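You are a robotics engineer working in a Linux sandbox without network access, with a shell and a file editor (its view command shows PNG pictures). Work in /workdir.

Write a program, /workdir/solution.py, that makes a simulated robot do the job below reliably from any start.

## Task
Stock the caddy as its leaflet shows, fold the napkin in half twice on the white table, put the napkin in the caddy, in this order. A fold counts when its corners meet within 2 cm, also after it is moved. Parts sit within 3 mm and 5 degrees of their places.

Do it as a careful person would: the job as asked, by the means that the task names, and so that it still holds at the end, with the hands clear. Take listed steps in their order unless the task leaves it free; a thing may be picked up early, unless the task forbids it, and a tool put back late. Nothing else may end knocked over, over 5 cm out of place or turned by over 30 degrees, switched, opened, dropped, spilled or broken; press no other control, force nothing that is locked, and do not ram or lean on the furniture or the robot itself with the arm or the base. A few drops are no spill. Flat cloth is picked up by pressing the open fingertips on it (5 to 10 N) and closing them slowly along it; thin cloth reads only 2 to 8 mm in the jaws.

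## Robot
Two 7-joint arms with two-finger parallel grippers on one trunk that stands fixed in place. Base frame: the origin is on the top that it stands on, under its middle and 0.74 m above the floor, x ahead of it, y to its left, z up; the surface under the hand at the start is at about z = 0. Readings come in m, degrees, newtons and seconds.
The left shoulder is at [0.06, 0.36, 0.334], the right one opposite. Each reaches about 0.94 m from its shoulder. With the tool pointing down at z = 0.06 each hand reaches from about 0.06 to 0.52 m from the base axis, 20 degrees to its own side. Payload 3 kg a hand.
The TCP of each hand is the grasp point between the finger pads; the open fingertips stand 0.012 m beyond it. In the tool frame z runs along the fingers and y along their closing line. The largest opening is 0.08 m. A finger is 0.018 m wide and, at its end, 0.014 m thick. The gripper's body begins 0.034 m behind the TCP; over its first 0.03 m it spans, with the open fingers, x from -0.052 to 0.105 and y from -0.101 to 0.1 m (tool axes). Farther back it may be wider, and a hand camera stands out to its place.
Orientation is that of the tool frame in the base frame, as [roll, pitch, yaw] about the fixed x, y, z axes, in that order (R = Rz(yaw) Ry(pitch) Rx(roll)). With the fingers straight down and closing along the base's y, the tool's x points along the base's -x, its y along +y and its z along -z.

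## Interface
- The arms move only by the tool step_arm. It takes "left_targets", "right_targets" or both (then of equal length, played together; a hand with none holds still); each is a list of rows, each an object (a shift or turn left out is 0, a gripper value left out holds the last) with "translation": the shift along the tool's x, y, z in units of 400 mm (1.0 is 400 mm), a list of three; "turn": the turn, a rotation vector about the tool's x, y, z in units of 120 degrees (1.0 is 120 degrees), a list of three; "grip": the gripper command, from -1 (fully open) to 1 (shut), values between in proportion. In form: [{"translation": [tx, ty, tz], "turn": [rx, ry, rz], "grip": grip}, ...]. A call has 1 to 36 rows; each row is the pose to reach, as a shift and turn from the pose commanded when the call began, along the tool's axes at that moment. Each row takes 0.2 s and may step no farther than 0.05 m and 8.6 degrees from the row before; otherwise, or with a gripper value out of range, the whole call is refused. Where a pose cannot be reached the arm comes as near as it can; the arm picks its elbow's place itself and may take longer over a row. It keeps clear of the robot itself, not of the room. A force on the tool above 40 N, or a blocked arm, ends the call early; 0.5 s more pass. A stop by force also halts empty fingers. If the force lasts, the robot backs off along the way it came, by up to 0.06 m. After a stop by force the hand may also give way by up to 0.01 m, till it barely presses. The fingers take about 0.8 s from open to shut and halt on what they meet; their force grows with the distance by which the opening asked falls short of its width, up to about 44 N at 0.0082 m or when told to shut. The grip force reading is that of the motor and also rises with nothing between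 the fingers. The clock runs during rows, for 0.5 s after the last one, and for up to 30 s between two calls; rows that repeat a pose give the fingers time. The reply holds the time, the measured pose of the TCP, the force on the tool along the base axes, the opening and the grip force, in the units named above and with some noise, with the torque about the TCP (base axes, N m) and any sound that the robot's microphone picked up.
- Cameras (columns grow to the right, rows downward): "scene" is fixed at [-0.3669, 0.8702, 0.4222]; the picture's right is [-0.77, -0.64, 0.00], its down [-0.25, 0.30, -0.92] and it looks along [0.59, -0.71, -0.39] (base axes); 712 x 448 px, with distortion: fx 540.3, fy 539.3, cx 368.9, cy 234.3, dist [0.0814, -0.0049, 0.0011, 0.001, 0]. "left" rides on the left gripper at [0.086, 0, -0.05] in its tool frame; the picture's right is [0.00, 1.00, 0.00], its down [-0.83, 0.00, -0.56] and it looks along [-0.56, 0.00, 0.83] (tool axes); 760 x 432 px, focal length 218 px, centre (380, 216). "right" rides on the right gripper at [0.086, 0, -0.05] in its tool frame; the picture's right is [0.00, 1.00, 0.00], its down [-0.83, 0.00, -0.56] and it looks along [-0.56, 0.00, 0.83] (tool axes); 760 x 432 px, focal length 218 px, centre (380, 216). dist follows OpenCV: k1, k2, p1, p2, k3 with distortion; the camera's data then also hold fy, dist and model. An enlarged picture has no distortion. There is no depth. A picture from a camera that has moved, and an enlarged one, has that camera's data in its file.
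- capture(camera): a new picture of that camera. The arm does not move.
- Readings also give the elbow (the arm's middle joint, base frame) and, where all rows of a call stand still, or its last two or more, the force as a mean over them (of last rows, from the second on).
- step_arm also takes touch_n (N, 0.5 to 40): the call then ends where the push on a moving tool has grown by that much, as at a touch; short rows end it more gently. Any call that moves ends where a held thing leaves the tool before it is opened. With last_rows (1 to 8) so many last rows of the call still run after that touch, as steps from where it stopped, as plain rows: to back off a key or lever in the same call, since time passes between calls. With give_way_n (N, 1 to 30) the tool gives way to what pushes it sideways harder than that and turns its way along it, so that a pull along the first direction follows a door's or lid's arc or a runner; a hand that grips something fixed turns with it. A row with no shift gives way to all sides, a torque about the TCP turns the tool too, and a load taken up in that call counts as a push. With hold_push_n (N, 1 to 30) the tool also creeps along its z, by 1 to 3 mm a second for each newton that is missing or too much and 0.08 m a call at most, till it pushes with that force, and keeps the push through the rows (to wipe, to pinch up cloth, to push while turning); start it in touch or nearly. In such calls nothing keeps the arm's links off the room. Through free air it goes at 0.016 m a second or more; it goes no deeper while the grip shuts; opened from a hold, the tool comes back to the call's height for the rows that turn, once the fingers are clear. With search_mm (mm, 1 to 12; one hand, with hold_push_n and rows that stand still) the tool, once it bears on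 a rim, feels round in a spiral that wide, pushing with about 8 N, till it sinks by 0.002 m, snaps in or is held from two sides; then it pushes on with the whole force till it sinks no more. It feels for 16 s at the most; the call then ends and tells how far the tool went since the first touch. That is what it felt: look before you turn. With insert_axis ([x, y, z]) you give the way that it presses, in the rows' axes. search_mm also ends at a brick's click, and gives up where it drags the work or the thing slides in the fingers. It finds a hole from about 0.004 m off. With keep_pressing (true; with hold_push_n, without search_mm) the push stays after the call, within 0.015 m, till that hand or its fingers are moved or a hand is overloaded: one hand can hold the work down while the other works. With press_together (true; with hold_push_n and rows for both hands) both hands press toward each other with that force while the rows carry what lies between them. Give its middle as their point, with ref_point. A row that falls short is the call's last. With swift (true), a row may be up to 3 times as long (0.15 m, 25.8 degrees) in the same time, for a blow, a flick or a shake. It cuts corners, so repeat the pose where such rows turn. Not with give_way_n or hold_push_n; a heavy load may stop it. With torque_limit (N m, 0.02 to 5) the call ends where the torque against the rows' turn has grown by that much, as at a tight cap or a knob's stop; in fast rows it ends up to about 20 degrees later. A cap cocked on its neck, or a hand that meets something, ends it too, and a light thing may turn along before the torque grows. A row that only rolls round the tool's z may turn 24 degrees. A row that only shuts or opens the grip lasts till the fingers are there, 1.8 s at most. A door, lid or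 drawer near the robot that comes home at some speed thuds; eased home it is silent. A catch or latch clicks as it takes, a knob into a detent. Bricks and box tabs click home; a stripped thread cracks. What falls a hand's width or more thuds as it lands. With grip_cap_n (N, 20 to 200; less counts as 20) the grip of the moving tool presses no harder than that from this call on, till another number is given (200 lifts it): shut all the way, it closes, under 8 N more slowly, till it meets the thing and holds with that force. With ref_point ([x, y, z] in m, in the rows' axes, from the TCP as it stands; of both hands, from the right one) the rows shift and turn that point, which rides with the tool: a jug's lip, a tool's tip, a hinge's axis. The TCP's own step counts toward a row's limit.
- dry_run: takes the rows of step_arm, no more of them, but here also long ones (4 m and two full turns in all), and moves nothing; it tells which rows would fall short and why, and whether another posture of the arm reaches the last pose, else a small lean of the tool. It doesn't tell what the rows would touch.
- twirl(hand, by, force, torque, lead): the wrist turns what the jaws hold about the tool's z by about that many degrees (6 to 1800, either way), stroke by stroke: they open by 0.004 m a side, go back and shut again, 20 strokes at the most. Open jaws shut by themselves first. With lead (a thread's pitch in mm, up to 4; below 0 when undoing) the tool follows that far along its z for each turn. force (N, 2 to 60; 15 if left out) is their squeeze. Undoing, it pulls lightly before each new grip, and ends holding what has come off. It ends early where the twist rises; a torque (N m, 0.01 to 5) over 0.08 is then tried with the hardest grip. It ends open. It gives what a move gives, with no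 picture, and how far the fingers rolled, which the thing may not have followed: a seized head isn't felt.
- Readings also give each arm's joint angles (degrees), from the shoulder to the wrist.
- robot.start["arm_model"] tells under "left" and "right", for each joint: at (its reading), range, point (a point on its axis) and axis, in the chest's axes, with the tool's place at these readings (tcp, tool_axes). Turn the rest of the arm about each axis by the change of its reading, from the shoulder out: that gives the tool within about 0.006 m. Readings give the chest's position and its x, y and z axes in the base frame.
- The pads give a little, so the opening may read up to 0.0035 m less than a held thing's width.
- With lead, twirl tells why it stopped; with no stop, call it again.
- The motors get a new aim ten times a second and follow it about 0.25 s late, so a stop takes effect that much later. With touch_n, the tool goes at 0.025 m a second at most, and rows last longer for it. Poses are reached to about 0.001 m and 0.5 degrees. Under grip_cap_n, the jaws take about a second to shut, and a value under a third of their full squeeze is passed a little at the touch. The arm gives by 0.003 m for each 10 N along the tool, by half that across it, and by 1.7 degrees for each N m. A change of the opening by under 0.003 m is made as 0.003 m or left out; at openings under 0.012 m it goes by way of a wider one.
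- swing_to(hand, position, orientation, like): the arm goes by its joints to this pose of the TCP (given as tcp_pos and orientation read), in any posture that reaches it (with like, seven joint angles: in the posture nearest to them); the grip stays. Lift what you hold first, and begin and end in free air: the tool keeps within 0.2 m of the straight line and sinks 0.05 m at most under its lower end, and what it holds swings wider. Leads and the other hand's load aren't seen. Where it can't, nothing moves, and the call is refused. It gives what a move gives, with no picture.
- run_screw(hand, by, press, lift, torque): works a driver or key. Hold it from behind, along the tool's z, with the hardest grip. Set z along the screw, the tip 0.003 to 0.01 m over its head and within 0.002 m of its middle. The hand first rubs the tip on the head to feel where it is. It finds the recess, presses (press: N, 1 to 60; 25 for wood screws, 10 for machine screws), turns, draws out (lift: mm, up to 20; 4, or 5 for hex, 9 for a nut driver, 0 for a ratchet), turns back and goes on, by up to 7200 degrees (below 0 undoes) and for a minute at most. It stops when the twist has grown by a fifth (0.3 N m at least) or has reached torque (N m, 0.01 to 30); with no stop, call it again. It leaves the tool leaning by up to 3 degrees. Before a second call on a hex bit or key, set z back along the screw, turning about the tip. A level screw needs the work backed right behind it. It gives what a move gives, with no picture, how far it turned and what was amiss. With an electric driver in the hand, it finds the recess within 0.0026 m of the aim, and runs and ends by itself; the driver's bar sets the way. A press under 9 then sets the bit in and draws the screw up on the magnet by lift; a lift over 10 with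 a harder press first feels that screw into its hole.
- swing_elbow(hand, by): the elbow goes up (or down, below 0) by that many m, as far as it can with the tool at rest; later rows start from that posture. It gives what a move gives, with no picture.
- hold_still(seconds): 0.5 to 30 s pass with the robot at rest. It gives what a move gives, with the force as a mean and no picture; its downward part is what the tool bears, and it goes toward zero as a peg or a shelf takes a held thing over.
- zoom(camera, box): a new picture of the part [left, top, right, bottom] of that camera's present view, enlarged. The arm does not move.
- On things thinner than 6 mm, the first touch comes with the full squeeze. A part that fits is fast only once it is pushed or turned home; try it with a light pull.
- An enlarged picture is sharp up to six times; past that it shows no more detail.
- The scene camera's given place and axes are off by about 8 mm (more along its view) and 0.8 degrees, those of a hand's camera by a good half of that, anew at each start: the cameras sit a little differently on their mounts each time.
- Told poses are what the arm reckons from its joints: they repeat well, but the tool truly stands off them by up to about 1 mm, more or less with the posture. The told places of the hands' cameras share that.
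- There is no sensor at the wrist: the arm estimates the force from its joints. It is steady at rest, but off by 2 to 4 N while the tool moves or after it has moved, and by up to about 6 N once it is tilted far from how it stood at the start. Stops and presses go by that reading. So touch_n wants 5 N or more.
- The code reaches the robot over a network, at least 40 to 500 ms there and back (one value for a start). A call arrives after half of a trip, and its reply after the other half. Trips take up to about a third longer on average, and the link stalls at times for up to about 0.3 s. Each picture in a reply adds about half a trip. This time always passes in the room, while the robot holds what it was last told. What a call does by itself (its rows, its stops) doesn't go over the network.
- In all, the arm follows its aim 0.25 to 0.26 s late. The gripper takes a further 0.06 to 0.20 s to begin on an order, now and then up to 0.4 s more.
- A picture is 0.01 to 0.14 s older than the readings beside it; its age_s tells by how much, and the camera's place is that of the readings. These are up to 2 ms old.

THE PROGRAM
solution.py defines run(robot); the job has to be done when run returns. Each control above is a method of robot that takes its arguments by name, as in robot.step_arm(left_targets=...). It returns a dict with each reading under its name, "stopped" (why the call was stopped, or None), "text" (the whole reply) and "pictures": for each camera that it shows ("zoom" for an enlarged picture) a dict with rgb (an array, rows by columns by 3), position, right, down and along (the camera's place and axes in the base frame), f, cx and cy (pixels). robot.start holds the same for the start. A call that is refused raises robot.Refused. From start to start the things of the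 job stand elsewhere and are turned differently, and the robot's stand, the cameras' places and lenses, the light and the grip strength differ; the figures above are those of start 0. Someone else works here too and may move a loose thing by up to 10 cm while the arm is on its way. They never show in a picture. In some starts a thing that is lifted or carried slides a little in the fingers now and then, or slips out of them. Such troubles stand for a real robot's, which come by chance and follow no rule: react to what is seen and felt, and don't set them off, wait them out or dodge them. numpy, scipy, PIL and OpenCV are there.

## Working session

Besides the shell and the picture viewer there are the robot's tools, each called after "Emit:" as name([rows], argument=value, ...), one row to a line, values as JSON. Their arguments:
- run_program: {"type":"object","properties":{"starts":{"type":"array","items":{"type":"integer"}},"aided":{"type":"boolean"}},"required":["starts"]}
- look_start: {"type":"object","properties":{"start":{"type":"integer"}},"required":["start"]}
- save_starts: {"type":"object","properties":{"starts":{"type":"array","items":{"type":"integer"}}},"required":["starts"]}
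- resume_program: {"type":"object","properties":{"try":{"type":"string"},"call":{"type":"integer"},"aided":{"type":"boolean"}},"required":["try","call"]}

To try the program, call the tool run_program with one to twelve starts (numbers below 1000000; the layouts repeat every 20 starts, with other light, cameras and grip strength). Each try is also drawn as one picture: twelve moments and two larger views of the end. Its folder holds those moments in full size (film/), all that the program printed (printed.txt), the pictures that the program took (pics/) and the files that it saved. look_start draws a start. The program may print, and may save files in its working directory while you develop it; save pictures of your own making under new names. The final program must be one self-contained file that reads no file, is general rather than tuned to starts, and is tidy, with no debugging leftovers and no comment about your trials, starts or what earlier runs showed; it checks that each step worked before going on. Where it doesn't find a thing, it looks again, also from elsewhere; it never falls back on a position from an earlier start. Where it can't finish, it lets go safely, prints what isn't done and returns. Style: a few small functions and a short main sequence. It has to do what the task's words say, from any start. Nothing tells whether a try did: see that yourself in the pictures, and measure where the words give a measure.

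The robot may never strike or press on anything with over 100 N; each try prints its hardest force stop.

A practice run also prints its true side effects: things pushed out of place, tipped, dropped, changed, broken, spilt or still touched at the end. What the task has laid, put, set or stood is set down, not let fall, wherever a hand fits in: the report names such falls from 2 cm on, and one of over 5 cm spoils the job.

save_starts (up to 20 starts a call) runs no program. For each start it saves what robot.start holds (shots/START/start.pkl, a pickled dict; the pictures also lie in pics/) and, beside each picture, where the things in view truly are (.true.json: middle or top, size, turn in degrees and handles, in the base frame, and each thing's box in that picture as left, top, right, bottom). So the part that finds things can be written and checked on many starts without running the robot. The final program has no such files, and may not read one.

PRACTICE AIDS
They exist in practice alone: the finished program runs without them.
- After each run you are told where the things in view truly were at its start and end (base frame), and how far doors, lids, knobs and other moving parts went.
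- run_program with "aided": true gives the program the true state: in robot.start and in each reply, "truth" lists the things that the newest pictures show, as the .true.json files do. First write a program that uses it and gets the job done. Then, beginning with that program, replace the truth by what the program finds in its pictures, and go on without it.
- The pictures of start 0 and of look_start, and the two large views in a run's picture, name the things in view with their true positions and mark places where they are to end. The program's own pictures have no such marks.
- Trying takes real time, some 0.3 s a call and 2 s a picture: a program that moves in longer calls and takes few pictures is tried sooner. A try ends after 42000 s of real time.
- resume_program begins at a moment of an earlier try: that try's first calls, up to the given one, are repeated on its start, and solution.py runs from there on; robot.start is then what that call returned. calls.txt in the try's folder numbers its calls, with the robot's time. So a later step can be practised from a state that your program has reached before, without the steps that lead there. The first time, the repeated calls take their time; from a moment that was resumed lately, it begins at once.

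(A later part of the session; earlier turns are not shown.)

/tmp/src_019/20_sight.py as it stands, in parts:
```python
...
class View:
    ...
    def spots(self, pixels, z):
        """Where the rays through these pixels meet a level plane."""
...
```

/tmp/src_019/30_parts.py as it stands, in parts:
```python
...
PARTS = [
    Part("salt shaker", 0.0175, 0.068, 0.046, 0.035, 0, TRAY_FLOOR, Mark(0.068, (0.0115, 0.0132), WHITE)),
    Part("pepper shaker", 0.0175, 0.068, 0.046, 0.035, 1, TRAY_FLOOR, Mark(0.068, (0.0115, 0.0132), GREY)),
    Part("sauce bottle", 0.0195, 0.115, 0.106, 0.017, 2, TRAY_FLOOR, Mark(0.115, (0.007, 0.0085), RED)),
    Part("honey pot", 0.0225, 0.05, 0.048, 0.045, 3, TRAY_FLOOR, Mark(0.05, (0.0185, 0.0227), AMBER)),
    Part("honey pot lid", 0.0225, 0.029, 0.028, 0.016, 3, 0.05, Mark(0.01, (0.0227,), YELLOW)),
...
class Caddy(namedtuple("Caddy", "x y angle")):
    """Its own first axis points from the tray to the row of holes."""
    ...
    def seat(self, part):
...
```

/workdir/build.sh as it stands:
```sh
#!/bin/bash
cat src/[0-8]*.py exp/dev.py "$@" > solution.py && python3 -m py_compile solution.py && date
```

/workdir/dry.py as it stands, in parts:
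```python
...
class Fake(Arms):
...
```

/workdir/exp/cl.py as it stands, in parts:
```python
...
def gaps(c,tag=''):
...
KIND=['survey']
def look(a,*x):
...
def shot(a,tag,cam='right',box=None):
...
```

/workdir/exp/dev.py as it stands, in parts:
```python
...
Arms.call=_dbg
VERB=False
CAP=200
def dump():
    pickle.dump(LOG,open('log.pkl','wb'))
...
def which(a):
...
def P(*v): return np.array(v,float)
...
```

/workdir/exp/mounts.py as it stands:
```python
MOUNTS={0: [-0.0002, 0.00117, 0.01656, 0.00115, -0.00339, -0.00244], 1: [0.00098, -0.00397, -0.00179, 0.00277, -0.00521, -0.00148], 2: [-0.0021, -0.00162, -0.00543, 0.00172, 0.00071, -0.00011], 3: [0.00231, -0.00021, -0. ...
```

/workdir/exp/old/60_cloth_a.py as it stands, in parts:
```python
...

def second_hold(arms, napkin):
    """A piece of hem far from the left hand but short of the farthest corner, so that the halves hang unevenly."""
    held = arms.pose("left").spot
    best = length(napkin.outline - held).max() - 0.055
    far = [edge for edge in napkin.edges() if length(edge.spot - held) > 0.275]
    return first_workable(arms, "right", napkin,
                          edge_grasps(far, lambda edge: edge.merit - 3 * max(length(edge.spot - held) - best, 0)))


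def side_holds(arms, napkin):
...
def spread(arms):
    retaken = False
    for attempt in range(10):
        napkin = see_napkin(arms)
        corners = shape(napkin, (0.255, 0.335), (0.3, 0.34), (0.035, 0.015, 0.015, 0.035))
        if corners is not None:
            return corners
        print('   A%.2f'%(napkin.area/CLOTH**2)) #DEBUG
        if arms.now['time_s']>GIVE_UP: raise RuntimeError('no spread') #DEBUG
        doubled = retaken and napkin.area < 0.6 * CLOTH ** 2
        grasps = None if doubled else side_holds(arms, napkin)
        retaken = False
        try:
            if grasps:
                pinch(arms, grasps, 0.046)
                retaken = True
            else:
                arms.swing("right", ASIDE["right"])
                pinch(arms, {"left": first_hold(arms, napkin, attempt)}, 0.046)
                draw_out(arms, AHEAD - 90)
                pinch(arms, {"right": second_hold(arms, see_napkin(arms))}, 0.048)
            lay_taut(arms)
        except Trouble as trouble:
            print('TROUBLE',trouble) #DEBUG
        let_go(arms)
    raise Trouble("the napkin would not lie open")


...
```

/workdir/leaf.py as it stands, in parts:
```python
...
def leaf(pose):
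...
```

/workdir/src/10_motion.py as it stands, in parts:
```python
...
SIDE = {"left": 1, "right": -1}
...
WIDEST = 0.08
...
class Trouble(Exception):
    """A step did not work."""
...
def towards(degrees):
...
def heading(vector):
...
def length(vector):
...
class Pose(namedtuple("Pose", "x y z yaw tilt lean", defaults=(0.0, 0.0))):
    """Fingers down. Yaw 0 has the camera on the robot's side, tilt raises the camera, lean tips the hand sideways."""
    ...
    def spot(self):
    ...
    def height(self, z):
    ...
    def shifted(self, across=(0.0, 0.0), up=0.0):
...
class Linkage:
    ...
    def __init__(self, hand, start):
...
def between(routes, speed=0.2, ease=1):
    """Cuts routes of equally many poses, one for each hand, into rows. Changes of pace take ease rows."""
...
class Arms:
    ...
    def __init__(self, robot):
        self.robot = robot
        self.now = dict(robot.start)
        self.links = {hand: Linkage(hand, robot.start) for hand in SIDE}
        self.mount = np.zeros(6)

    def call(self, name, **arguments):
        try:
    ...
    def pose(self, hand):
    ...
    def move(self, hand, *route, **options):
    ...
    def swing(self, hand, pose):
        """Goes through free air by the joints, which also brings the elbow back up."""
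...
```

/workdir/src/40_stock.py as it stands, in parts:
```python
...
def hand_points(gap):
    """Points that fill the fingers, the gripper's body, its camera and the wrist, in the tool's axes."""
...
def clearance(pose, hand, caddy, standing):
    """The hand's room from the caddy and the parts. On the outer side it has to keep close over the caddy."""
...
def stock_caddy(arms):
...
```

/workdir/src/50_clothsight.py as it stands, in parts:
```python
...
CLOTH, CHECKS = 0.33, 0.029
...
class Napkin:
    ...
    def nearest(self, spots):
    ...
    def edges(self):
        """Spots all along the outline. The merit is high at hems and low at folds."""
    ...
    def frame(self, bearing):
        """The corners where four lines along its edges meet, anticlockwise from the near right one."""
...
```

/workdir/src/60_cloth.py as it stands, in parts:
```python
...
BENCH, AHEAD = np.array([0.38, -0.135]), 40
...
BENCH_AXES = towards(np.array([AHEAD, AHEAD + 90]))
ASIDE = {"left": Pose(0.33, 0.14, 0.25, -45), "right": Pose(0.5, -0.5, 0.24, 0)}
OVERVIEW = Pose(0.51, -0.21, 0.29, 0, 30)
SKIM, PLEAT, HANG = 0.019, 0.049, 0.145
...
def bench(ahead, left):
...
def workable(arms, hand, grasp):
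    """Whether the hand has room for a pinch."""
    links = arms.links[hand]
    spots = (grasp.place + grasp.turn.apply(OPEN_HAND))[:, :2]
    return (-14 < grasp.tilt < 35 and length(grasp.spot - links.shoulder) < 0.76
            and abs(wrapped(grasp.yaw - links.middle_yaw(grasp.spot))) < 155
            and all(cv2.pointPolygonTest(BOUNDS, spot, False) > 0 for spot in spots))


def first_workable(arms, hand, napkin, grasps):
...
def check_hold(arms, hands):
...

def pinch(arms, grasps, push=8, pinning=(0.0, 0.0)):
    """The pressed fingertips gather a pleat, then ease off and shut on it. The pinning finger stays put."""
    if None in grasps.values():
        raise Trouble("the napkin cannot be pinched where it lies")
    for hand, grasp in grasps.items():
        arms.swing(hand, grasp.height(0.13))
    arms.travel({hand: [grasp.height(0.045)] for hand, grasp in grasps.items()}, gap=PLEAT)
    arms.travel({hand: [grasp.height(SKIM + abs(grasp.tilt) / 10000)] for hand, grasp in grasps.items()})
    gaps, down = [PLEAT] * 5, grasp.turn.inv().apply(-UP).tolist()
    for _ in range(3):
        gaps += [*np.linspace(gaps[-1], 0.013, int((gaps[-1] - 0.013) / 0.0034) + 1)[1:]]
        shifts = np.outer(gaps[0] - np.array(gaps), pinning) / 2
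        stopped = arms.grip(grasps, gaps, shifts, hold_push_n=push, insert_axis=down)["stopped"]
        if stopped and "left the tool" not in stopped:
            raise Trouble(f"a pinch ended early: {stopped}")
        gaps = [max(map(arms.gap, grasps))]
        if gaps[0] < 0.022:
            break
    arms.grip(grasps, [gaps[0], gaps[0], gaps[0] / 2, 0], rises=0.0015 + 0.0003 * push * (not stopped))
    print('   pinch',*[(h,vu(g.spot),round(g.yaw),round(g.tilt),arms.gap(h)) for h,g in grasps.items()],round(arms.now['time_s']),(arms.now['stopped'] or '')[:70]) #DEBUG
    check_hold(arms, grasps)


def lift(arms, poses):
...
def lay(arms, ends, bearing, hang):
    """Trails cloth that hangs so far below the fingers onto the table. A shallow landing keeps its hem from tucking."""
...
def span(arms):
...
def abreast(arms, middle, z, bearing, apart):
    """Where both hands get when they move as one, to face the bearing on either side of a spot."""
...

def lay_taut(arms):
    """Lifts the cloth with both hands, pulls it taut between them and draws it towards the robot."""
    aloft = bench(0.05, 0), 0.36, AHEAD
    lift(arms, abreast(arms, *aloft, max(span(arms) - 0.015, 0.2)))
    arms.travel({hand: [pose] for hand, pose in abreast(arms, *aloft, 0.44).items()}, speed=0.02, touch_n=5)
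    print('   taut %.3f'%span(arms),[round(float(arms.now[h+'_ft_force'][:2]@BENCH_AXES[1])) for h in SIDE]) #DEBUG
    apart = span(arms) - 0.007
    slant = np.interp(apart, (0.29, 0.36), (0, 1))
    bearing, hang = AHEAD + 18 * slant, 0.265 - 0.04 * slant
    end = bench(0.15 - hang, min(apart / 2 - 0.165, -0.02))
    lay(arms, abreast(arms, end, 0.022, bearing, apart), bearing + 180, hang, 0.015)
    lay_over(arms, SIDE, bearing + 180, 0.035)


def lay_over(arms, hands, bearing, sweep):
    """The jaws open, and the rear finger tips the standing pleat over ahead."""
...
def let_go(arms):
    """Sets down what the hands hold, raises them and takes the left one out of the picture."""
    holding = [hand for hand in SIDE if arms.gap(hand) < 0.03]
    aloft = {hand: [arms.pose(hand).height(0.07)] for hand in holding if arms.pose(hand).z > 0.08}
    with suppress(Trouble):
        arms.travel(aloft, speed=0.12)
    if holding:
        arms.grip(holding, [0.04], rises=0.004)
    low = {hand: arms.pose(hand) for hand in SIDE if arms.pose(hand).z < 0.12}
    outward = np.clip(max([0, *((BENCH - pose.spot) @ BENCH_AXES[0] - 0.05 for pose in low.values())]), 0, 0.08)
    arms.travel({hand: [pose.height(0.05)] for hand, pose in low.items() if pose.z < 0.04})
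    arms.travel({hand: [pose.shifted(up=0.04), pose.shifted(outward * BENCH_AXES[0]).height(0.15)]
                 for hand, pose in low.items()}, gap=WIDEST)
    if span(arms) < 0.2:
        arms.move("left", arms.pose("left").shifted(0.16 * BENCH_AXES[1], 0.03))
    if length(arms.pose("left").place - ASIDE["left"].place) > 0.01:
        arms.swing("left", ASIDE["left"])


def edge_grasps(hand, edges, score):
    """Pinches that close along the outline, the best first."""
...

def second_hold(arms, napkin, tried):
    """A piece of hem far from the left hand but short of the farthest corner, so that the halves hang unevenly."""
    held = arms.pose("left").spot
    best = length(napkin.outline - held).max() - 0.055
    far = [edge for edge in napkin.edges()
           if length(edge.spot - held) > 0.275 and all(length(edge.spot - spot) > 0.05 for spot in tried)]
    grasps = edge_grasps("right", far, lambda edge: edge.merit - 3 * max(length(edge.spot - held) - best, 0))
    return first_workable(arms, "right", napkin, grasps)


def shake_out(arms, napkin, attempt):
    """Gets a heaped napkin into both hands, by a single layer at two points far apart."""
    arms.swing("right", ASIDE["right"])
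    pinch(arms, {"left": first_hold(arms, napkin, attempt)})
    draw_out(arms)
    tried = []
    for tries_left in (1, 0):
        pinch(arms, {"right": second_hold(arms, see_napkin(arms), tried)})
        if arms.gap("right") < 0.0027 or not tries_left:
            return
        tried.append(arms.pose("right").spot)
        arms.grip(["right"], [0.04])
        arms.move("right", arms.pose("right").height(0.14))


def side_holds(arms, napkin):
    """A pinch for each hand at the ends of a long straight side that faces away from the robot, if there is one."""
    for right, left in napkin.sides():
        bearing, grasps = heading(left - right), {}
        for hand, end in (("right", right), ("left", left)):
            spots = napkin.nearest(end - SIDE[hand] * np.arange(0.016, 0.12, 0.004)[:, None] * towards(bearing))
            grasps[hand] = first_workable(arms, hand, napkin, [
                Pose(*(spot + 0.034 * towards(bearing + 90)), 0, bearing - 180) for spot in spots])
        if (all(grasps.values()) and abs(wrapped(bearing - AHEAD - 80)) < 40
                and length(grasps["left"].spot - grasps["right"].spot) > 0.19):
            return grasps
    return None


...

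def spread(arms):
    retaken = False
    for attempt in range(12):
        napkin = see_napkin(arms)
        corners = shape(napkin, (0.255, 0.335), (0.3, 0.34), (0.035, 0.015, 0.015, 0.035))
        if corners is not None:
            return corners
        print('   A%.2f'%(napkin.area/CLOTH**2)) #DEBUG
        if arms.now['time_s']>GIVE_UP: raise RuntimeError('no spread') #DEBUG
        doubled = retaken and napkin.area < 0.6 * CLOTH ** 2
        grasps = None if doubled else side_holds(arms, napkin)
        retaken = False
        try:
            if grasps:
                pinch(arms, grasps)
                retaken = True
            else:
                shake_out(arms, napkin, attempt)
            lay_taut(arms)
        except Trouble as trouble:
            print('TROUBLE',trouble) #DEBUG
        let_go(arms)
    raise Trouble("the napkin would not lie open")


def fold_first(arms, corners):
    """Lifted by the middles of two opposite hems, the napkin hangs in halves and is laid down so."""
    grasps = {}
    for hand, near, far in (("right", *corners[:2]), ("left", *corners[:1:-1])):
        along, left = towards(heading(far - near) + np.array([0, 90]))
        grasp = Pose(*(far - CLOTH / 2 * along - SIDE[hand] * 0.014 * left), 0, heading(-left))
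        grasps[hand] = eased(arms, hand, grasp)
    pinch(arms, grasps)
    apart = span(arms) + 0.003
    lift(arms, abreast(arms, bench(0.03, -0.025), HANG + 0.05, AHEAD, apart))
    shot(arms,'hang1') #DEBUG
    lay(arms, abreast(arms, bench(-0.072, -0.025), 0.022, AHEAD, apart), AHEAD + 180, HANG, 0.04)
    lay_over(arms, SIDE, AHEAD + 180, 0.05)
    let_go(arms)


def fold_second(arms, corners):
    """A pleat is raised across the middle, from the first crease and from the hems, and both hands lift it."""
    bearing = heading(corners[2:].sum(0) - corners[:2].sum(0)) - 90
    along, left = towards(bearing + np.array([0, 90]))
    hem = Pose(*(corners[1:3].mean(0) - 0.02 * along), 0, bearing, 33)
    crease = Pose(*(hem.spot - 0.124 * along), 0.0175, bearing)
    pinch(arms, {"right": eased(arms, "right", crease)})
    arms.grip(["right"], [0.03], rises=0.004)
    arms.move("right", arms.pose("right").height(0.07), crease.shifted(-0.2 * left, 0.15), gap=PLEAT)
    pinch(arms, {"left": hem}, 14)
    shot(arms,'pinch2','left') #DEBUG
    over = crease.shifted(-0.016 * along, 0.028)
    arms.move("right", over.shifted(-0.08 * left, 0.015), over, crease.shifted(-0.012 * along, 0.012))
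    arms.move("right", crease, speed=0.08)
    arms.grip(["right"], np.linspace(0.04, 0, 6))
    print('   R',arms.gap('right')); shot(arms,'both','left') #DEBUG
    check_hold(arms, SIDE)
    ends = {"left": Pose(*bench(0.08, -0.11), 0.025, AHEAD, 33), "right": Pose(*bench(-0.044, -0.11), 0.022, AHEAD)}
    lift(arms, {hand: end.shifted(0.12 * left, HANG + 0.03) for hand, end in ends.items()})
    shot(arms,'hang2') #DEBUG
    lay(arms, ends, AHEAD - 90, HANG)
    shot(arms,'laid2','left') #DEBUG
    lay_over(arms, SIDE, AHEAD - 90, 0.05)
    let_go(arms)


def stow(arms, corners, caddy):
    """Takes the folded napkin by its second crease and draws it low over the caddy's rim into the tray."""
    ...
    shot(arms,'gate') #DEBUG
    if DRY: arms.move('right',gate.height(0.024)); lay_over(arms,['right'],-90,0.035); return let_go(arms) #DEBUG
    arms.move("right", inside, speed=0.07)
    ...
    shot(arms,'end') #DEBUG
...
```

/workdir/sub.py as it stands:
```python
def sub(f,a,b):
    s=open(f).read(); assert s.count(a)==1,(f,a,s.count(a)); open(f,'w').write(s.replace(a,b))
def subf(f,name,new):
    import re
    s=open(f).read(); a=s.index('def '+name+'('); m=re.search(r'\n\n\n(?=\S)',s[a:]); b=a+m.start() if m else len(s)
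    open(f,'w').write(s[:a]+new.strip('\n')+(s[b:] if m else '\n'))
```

```bash
cd /workdir; python3 - <<EOF
from sub import *
sub('src/10_motion.py','''        self.mount = np.zeros(6)
''','''        self.mount = np.zeros(6)
        self.failed_spots = []
''')
f='src/60_cloth.py'
sub(f,'''            and all(cv2.pointPolygonTest''','''            and all(length(grasp.spot - spot) > 0.05 for spot in arms.failed_spots[-4:])
            and all(cv2.pointPolygonTest''')
sub(f,'"""Whether the hand has room for a pinch."""','"""Whether the hand has room for a pinch, at a spot where none has just failed."""')
sub(f,'''    for hand, grasp in grasps.items():
        arms.swing(hand, grasp.height(0.13))''','''    arms.failed_spots += [grasp.spot for grasp in grasps.values()]
    for hand, grasp in grasps.items():
        arms.swing(hand, grasp.height(0.13))''')
sub(f,'''    arms.grip(grasps, [gaps[0], gaps[0], gaps[0] / 2, 0], rises=0.0015 + 0.0003 * push * (not stopped))
''','''    arms.grip(grasps, [gaps[0], gaps[0], gaps[0] / 2, 0], rises=0.0015 + 0.0003 * push * (not stopped))
    shut(arms, grasps)
''')
sub(f,'''#DEBUG
    check_hold(arms, grasps)
''','''#DEBUG
    arms.failed_spots.clear()
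''')
sub(f,'''def pinch(''','''def shut(arms, hands):
    """Cloth that gives way between the jaws can end their closing early."""
    for _ in range(3):
        if arms.now["stopped"]:
            arms.grip(hands, [0])
    check_hold(arms, hands)


def pinch(''')
sub(f,'''#DEBUG
    check_hold(arms, SIDE)
    ends''','''#DEBUG
    shut(arms, SIDE)
    ends''')
sub(f,'bench(0.08, -0.11)','bench(0.07, -0.115)'); sub(f,'bench(-0.044, -0.11)','bench(-0.054, -0.115)')
sub(f,'lay(arms, ends, AHEAD - 90, HANG)','lay_halves(arms, ends, AHEAD - 90)')
sub(f,'''    shot(arms,'laid2','left') #DEBUG
    lay_over(arms, SIDE, AHEAD - 90, 0.05)
    let_go(arms)
''','')
sub(f,'''    lay(arms, abreast(arms, bench(-0.072, -0.025), 0.022, AHEAD, apart), AHEAD + 180, HANG, 0.04)
    lay_over(arms, SIDE, AHEAD + 180, 0.05)
    let_go(arms)
''','''    lay_halves(arms, abreast(arms, bench(-0.072, -0.022), 0.022, AHEAD, apart), AHEAD + 180)
''')
subf(f,'lay','''
def trail(arms, ends, bearing, steps, **options):
    """Moves the cloth along the bearing by steps that are given as distances behind and above the ends."""
    arms.travel({hand: [end.shifted(-back * towards(bearing), up) for back, up in steps]
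                 for hand, end in ends.items()}, **options)
    check_hold(arms, ends)


def lay_halves(arms, ends, bearing):
    """Lays down cloth that hangs in two halves. A calm, shallow landing keeps their hems from tucking under."""
    trail(arms, ends, bearing, [(HANG + 0.09, HANG + 0.03)], speed=0.14, ease=3)
    landing = [(HANG + 0.08, HANG + 0.01), (HANG - 0.03, HANG - 0.03), (0.02, 0.012), (0, 0)]
    trail(arms, ends, bearing, landing, speed=0.11, ease=3)
    lay_over(arms, SIDE, bearing, 0.05)
    let_go(arms)
''')
subf(f,'lay_taut','''
def lay_taut(arms, z):
    """Pulls the cloth taut between the hands, swings its lower edge out and draws it towards the robot."""
    aloft = bench(0.085, -0.01), 0.35, AHEAD
    lift(arms, abreast(arms, *aloft, max(span(arms) - 0.015, 0.2)))
    check_hold(arms, SIDE)
    arms.travel({hand: [pose] for hand, pose in abreast(arms, *aloft, 0.44).items()}, speed=0.02, touch_n=7)
    print('   taut %.3f'%span(arms),[round(float(arms.now[h+'_ft_force'][:2]@BENCH_AXES[1])) for h in SIDE]) #DEBUG
    apart = span(arms) - 0.007
    slant = np.interp(apart, (0.305, 0.335), (0, 1))
    bearing, hang = AHEAD + 18 * slant, 0.265 - 0.05 * slant
    end = bench(0.11 * slant - 0.115, -0.167 - 0.075 * slant) + apart / 2 * towards(bearing + 90)
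    landing = [(hang, hang + 0.04), (hang - 0.04, hang - 0.025), (0.02, 0.012), (0, 0)]
    trail(arms, abreast(arms, end, z, bearing, apart), bearing + 180, landing, speed=0.18)
    lay_over(arms, SIDE, bearing + 180, 0.035)
''')
sub(f,'''    aloft = {hand: [arms.pose(hand).height(0.07)] for hand in holding if arms.pose(hand).z > 0.08}
    with suppress(Trouble):
        arms.travel(aloft, speed=0.12)
''','''    astray = {hand: arms.pose(hand) for hand in holding if max(arms.pose(hand)[1:3]) > 0.08}
    with suppress(Trouble):
        arms.travel({hand: [pose._replace(y=min(pose.y, 0.05), z=0.06)] for hand, pose in astray.items()}, speed=0.12)
''')
subf(f,'second_hold','''
def second_hold(arms, napkin):
    """A piece of hem far from the left hand but short of the farthest corner, so that the halves hang unevenly."""
    held = arms.pose("left").spot
    best = length(napkin.outline - held).max() - 0.055
    far = [edge for edge in napkin.edges() if length(edge.spot - held) > 0.275]
    grasps = edge_grasps("right", far, lambda edge: edge.merit - 3 * max(length(edge.spot - held) - best, 0))
    return first_workable(arms, "right", napkin, grasps)
''')
sub(f,'''    tried = []
''','')
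sub(f,'see_napkin(arms), tried)','see_napkin(arms))')
sub(f,'tried.append(','arms.failed_spots.append(')
sub(f,'.spot) > 0.19)','.spot) > 0.205)')
subf(f,'shape','''
def shape(napkin, ahead, across, stray):
    """The napkin's corners, if it lies as a rectangle with its sides in those ranges, else None."""
    corners = napkin.frame(AHEAD)
    sides, (least, most) = length(np.roll(corners, -1, 0) - corners), np.transpose([ahead, across] * 2)
    strays = [*length(napkin.nearest(corners) - corners),
              *(abs(cv2.pointPolygonTest(np.float32(corners), spot, True)) for spot in napkin.outline)]
    if (sides>least-0.05).all(): print('   shape',np.round(1000*sides).astype(int).tolist(),np.round(1000*np.array(strays[:4])).astype(int).tolist(),round(1000*max(strays[4:])),'dg',round(1000*float(np.diff(length(corners[:2]-corners[2:]))[0]))) #DEBUG
    return corners if np.all((least < sides) & (sides < most)) and max(strays) < stray else None
''')
subf(f,'spread','''
def spread(arms):
    """Shakes the napkin out, then smooths it by one hem and by the opposite one till it lies square."""
    smoothed = 0
    for attempt in range(20):
        napkin = see_napkin(arms)
        corners = shape(napkin, (0.278, 0.335), (0.316, 0.342), 0.008 + 0.002 * smoothed)
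        if corners is not None and smoothed >= 2:
            return corners
        print('   A%.2f'%(napkin.area/CLOTH**2)) #DEBUG
        if arms.now['time_s']>GIVE_UP: raise RuntimeError('no spread') #DEBUG
        doubled = smoothed and napkin.area < 0.6 * CLOTH ** 2
        grasps = None if doubled else side_holds(arms, napkin)
        with suppress(Trouble):
            if grasps:
                pinch(arms, grasps)
                lay_taut(arms, 0.022)
                smoothed += 1
            else:
                smoothed = 0
                shake_out(arms, napkin, attempt)
                lay_taut(arms, 0.05)
        let_go(arms)
    raise Trouble("the napkin would not lie open")
''')
sub(f,"arms.move('right',gate.height(0.024)); lay_over(arms,['right'],-90,0.035)","arms.move('right',gate.height(0.04)); lay_over(arms,['right'],-90,0.035)")
sub('exp/dev.py','VERB=False\n','''VERB=False
Trouble.__init__=lambda s,m:(print('TROUBLE',m),Exception.__init__(s,m))[1]
''')
sub('src/40_stock.py',"                print('TROUBLE',trouble) #DEBUG\n",'')
EOF
cat > exp/e20.py <<EOF
def skew(n,q):
    from scipy.optimize import minimize
    b=heading(q[1]+q[2]-q[0]-q[3]); k=(n.spots-q[0])@towards(b)>0.05; d,s=n.spots[k][::3],n.shade[k][::3]; s=s-s.mean()
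    r=[minimize(lambda x:-abs(s@np.exp(2j*np.pi*1000/x[0]*(d@towards(x[1])))),[29.5,c],method='Nelder-Mead',options=dict(xatol=0.02,fatol=1,initial_simplex=[[29.5,c],[29,c],[29.5,c+1]])).x for c in (b,b+90)]
    return 'skew %.1f'%(r[1][1]-r[0][1]-90)
def main(a):
    global CAP,GIVE_UP,DRY
    s=which(a); DRY=s in CLOTH_ONLY; CAP=400 if DRY else 640
    if DRY: a.mount=np.array(MOUNTS[s]); caddy=Caddy(0.357,-0.52,0)
    a.swing('left',ASIDE['left'])
    if not DRY: caddy=stock_caddy(a); a.move('right',a.pose('right').height(0.22),gap=WIDEST); print('MOUNT',a.mount.round(5).tolist(),caddy)
    GIVE_UP=CAP-130
    for _ in range(3):
      try:
        KIND[0]='spread'; q=spread(a); print('   FLAT',skew(LAST[0],q))
        fold_first(a,q); KIND[0]='fold1'; n=see_napkin(a); gaps(corners(a),'1')
        q=shape(n,(0.14,0.182),(0.29,0.36),0.03)
        if q is None: continue
        fold_second(a,q); KIND[0]='fold2'; n=see_napkin(a); gaps(corners(a),'2')
        q=shape(n,(0.13,0.2),(0.13,0.2),0.03)
        if q is None or DRY: GIVE_UP=CAP; continue
        stow(a,q,caddy); KIND[0]='carry'
        a.move('right',Pose(0.42,-0.5,0.25,0,30)); look(a,caddy.spot(),0.2,0.01)
        return gaps(corners(a),'3')
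      except Trouble: let_go(a)
LAST=[0]; _see=see_napkin
def see_napkin(a): LAST[0]=_see(a); return LAST[0]
CLOTH_ONLY=(1,5,9)
EOF
./build.sh exp/mounts.py exp/cl.py exp/e20.py
cat > chk.py <<EOF
from leaf import *
cad=Caddy(0.357,-0.52,0); ST={p:cad.seat(p) for p in PARTS}
class Chk(Fake):
    lo=[9,9]
    def travel(s,routes,speed=0.2,ease=1,gap=None,**o):
        if not routes: return
        if 'touch_n' not in o:
          for h,t in zip(routes,between([[s.P[h],*map(LK[h].unwound,r)] for h,r in routes.items()],speed,ease)):
            for p in t: s.lo=[min(s.lo[0],leaf(p)[0]),min(s.lo[1],clearance(p,hand_points(0.04),cad,ST))]
        return Fake.travel(s,routes,speed,ease,gap,**o)
    def grip(s,hands,gaps,shifts=0.0,rises=0.0,**o):
        mv=list(zip(np.broadcast_to(shifts,(len(gaps),2)),np.broadcast_to(rises,len(gaps))))
        s.now['stopped']=None; s.now['time_s']=0
        return s.travel({h:[s.P[h].shifted(*m) for m in mv] for h in hands})
    def rep(s,tag=''): print('=>',tag,'leaf %.3f caddy %.3f'%tuple(s.lo),s.P['left'].place,s.P['right'].place); s.lo=[9,9]
EOF
python3 - <<EOF
from chk import *
for taut,yl,yr,z in ((0.29,-50,-50,.022),(0.315,-50,-50,.022),(0.25,-50,-50,.022),(0.34,-50,-50,.022),(0.3,-70,60,.05),(0.33,-70,-20,.05),(0.35,-70,100,.05),(0.43,-70,20,.05)):
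    a=Chk(); a.taut=taut; a.swing('left',Pose(*bench(0.1,0.12),0.015,yl)); a.swing('right',Pose(*bench(0.1,-0.12),0.015,yr)); lay_taut(a,z); a.rep(taut)
a=Chk(); a.swing('left',ASIDE['left']); a.swing('right',OVERVIEW); off.shot=lambda *x:0; off.DRY=False
stow(a,np.array([bench(-0.075,-0.135),bench(0.09,-0.135),bench(0.09,0.03),bench(-0.075,0.03)]),cad); a.rep('stow')
EOF
```

```text
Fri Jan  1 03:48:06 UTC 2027
l30/-1 r38/-1 l39/1 r48/-1    taut 0.297 [0, 0]
l30/1 r11/-2 l39/-20 r5/-1 => 0.29 leaf 0.037 caddy 0.012 [ 0.19 -0.14  0.04] [ 0.37 -0.36  0.04]
l30/-1 r38/-1 l37/2 r48/-1    taut 0.321 [0, 0]
l27/2 r17/-2 l39/-20 r12/-1 => 0.315 leaf 0.037 caddy 0.012 [ 0.19 -0.14  0.04] [ 0.41 -0.36  0.04]
l30/-1 r38/-1 l42/-0 r48/-1    taut 0.257 [0, 0]
l38/-1 r11/-2 l47/-22 r5/-1 => 0.25 leaf 0.037 caddy 0.012 [ 0.21 -0.17  0.04] [ 0.37 -0.36  0.04]
l30/-1 r38/-1 l35/3 r48/-1    taut 0.344 [0, 0]
l29/2 r34/-2 l47/-22 r29/-1 => 0.34 leaf 0.037 caddy -0.015 [ 0.23 -0.17  0.04] [ 0.51 -0.35  0.04]
l30/-1 r38/-1 l38/2 r48/-1    taut 0.305 [0, 0]
l29/1 r9/-2 l37/-18 r3/-0 => 0.3 leaf 0.059 caddy 0.005 [ 0.18 -0.13  0.07] [ 0.37 -0.36  0.07]
l30/-1 r38/-1 l35/3 r48/-1    taut 0.336 [0, 0]
l30/2 r28/-2 l44/-20 r24/-1 => 0.33 leaf 0.033 caddy 0.005 [ 0.22 -0.16  0.07] [ 0.49 -0.35  0.07]
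l30/-1 r38/-1 l34/4 r48/-1    taut 0.352 [0, 0]
l29/3 r33/-2 l45/-20 r28/-1 => 0.35 leaf 0.059 caddy 0.010 [ 0.22 -0.17  0.07] [ 0.51 -0.35  0.07]
l30/-1 r38/-1 l28/7 r48/-1    taut 0.432 [0, 0]
l16/7 r33/-2 l34/-18 r28/-1 => 0.43 leaf 0.038 caddy 0.016 [ 0.15 -0.13  0.07] [ 0.51 -0.35  0.07]Traceback (most recent call last):
  File "<stdin>", line 5, in <module>
  File "src/60_cloth.py", line 295, in stow
    pinch(arms, {"right": grasp}, pinning=inward)
    ~~~~~^^^^^^^^^^^^^^^^^^^^^^^^^^^^^^^^^^^^^^^^
  File "src/60_cloth.py", line 64, in pinch
    arms.failed_spots += [grasp.spot for grasp in grasps.values()]
    ^^^^^^^^^^^^^^^^^
AttributeError: 'Chk' object has no attribute 'failed_spots'
```

```bash
cd /workdir && ls && wc -l src/*.py exp/*.py
```

```text
__pycache__
build.sh
chk.py
cs.sh
dry.py
ev.sh
exp
jl.py
kin.py
leaf.py
mont.py
off.py
pics
pr.sh
rs.sh
runs
sh.sh
shots
show.py
solution.py
sq.py
src
st.py
start0
strain.py
sub.py
tools_truth.py
view
viz.py
  219 src/10_motion.py
   79 src/20_sight.py
   52 src/30_parts.py
  106 src/35_partsight.py
  157 src/40_stock.py
   74 src/50_clothsight.py
  308 src/60_cloth.py
   27 exp/cl.py
   47 exp/dev.py
   60 exp/e12.py
   21 exp/e14.py
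   23 exp/e15.py
   24 exp/e16.py
   22 exp/e17.py
   21 exp/e18.py
   17 exp/e19.py
   28 exp/e20.py
   88 exp/f2.py
   17 exp/fold.py
    2 exp/mounts.py
   14 exp/v.py
 1406 total
```

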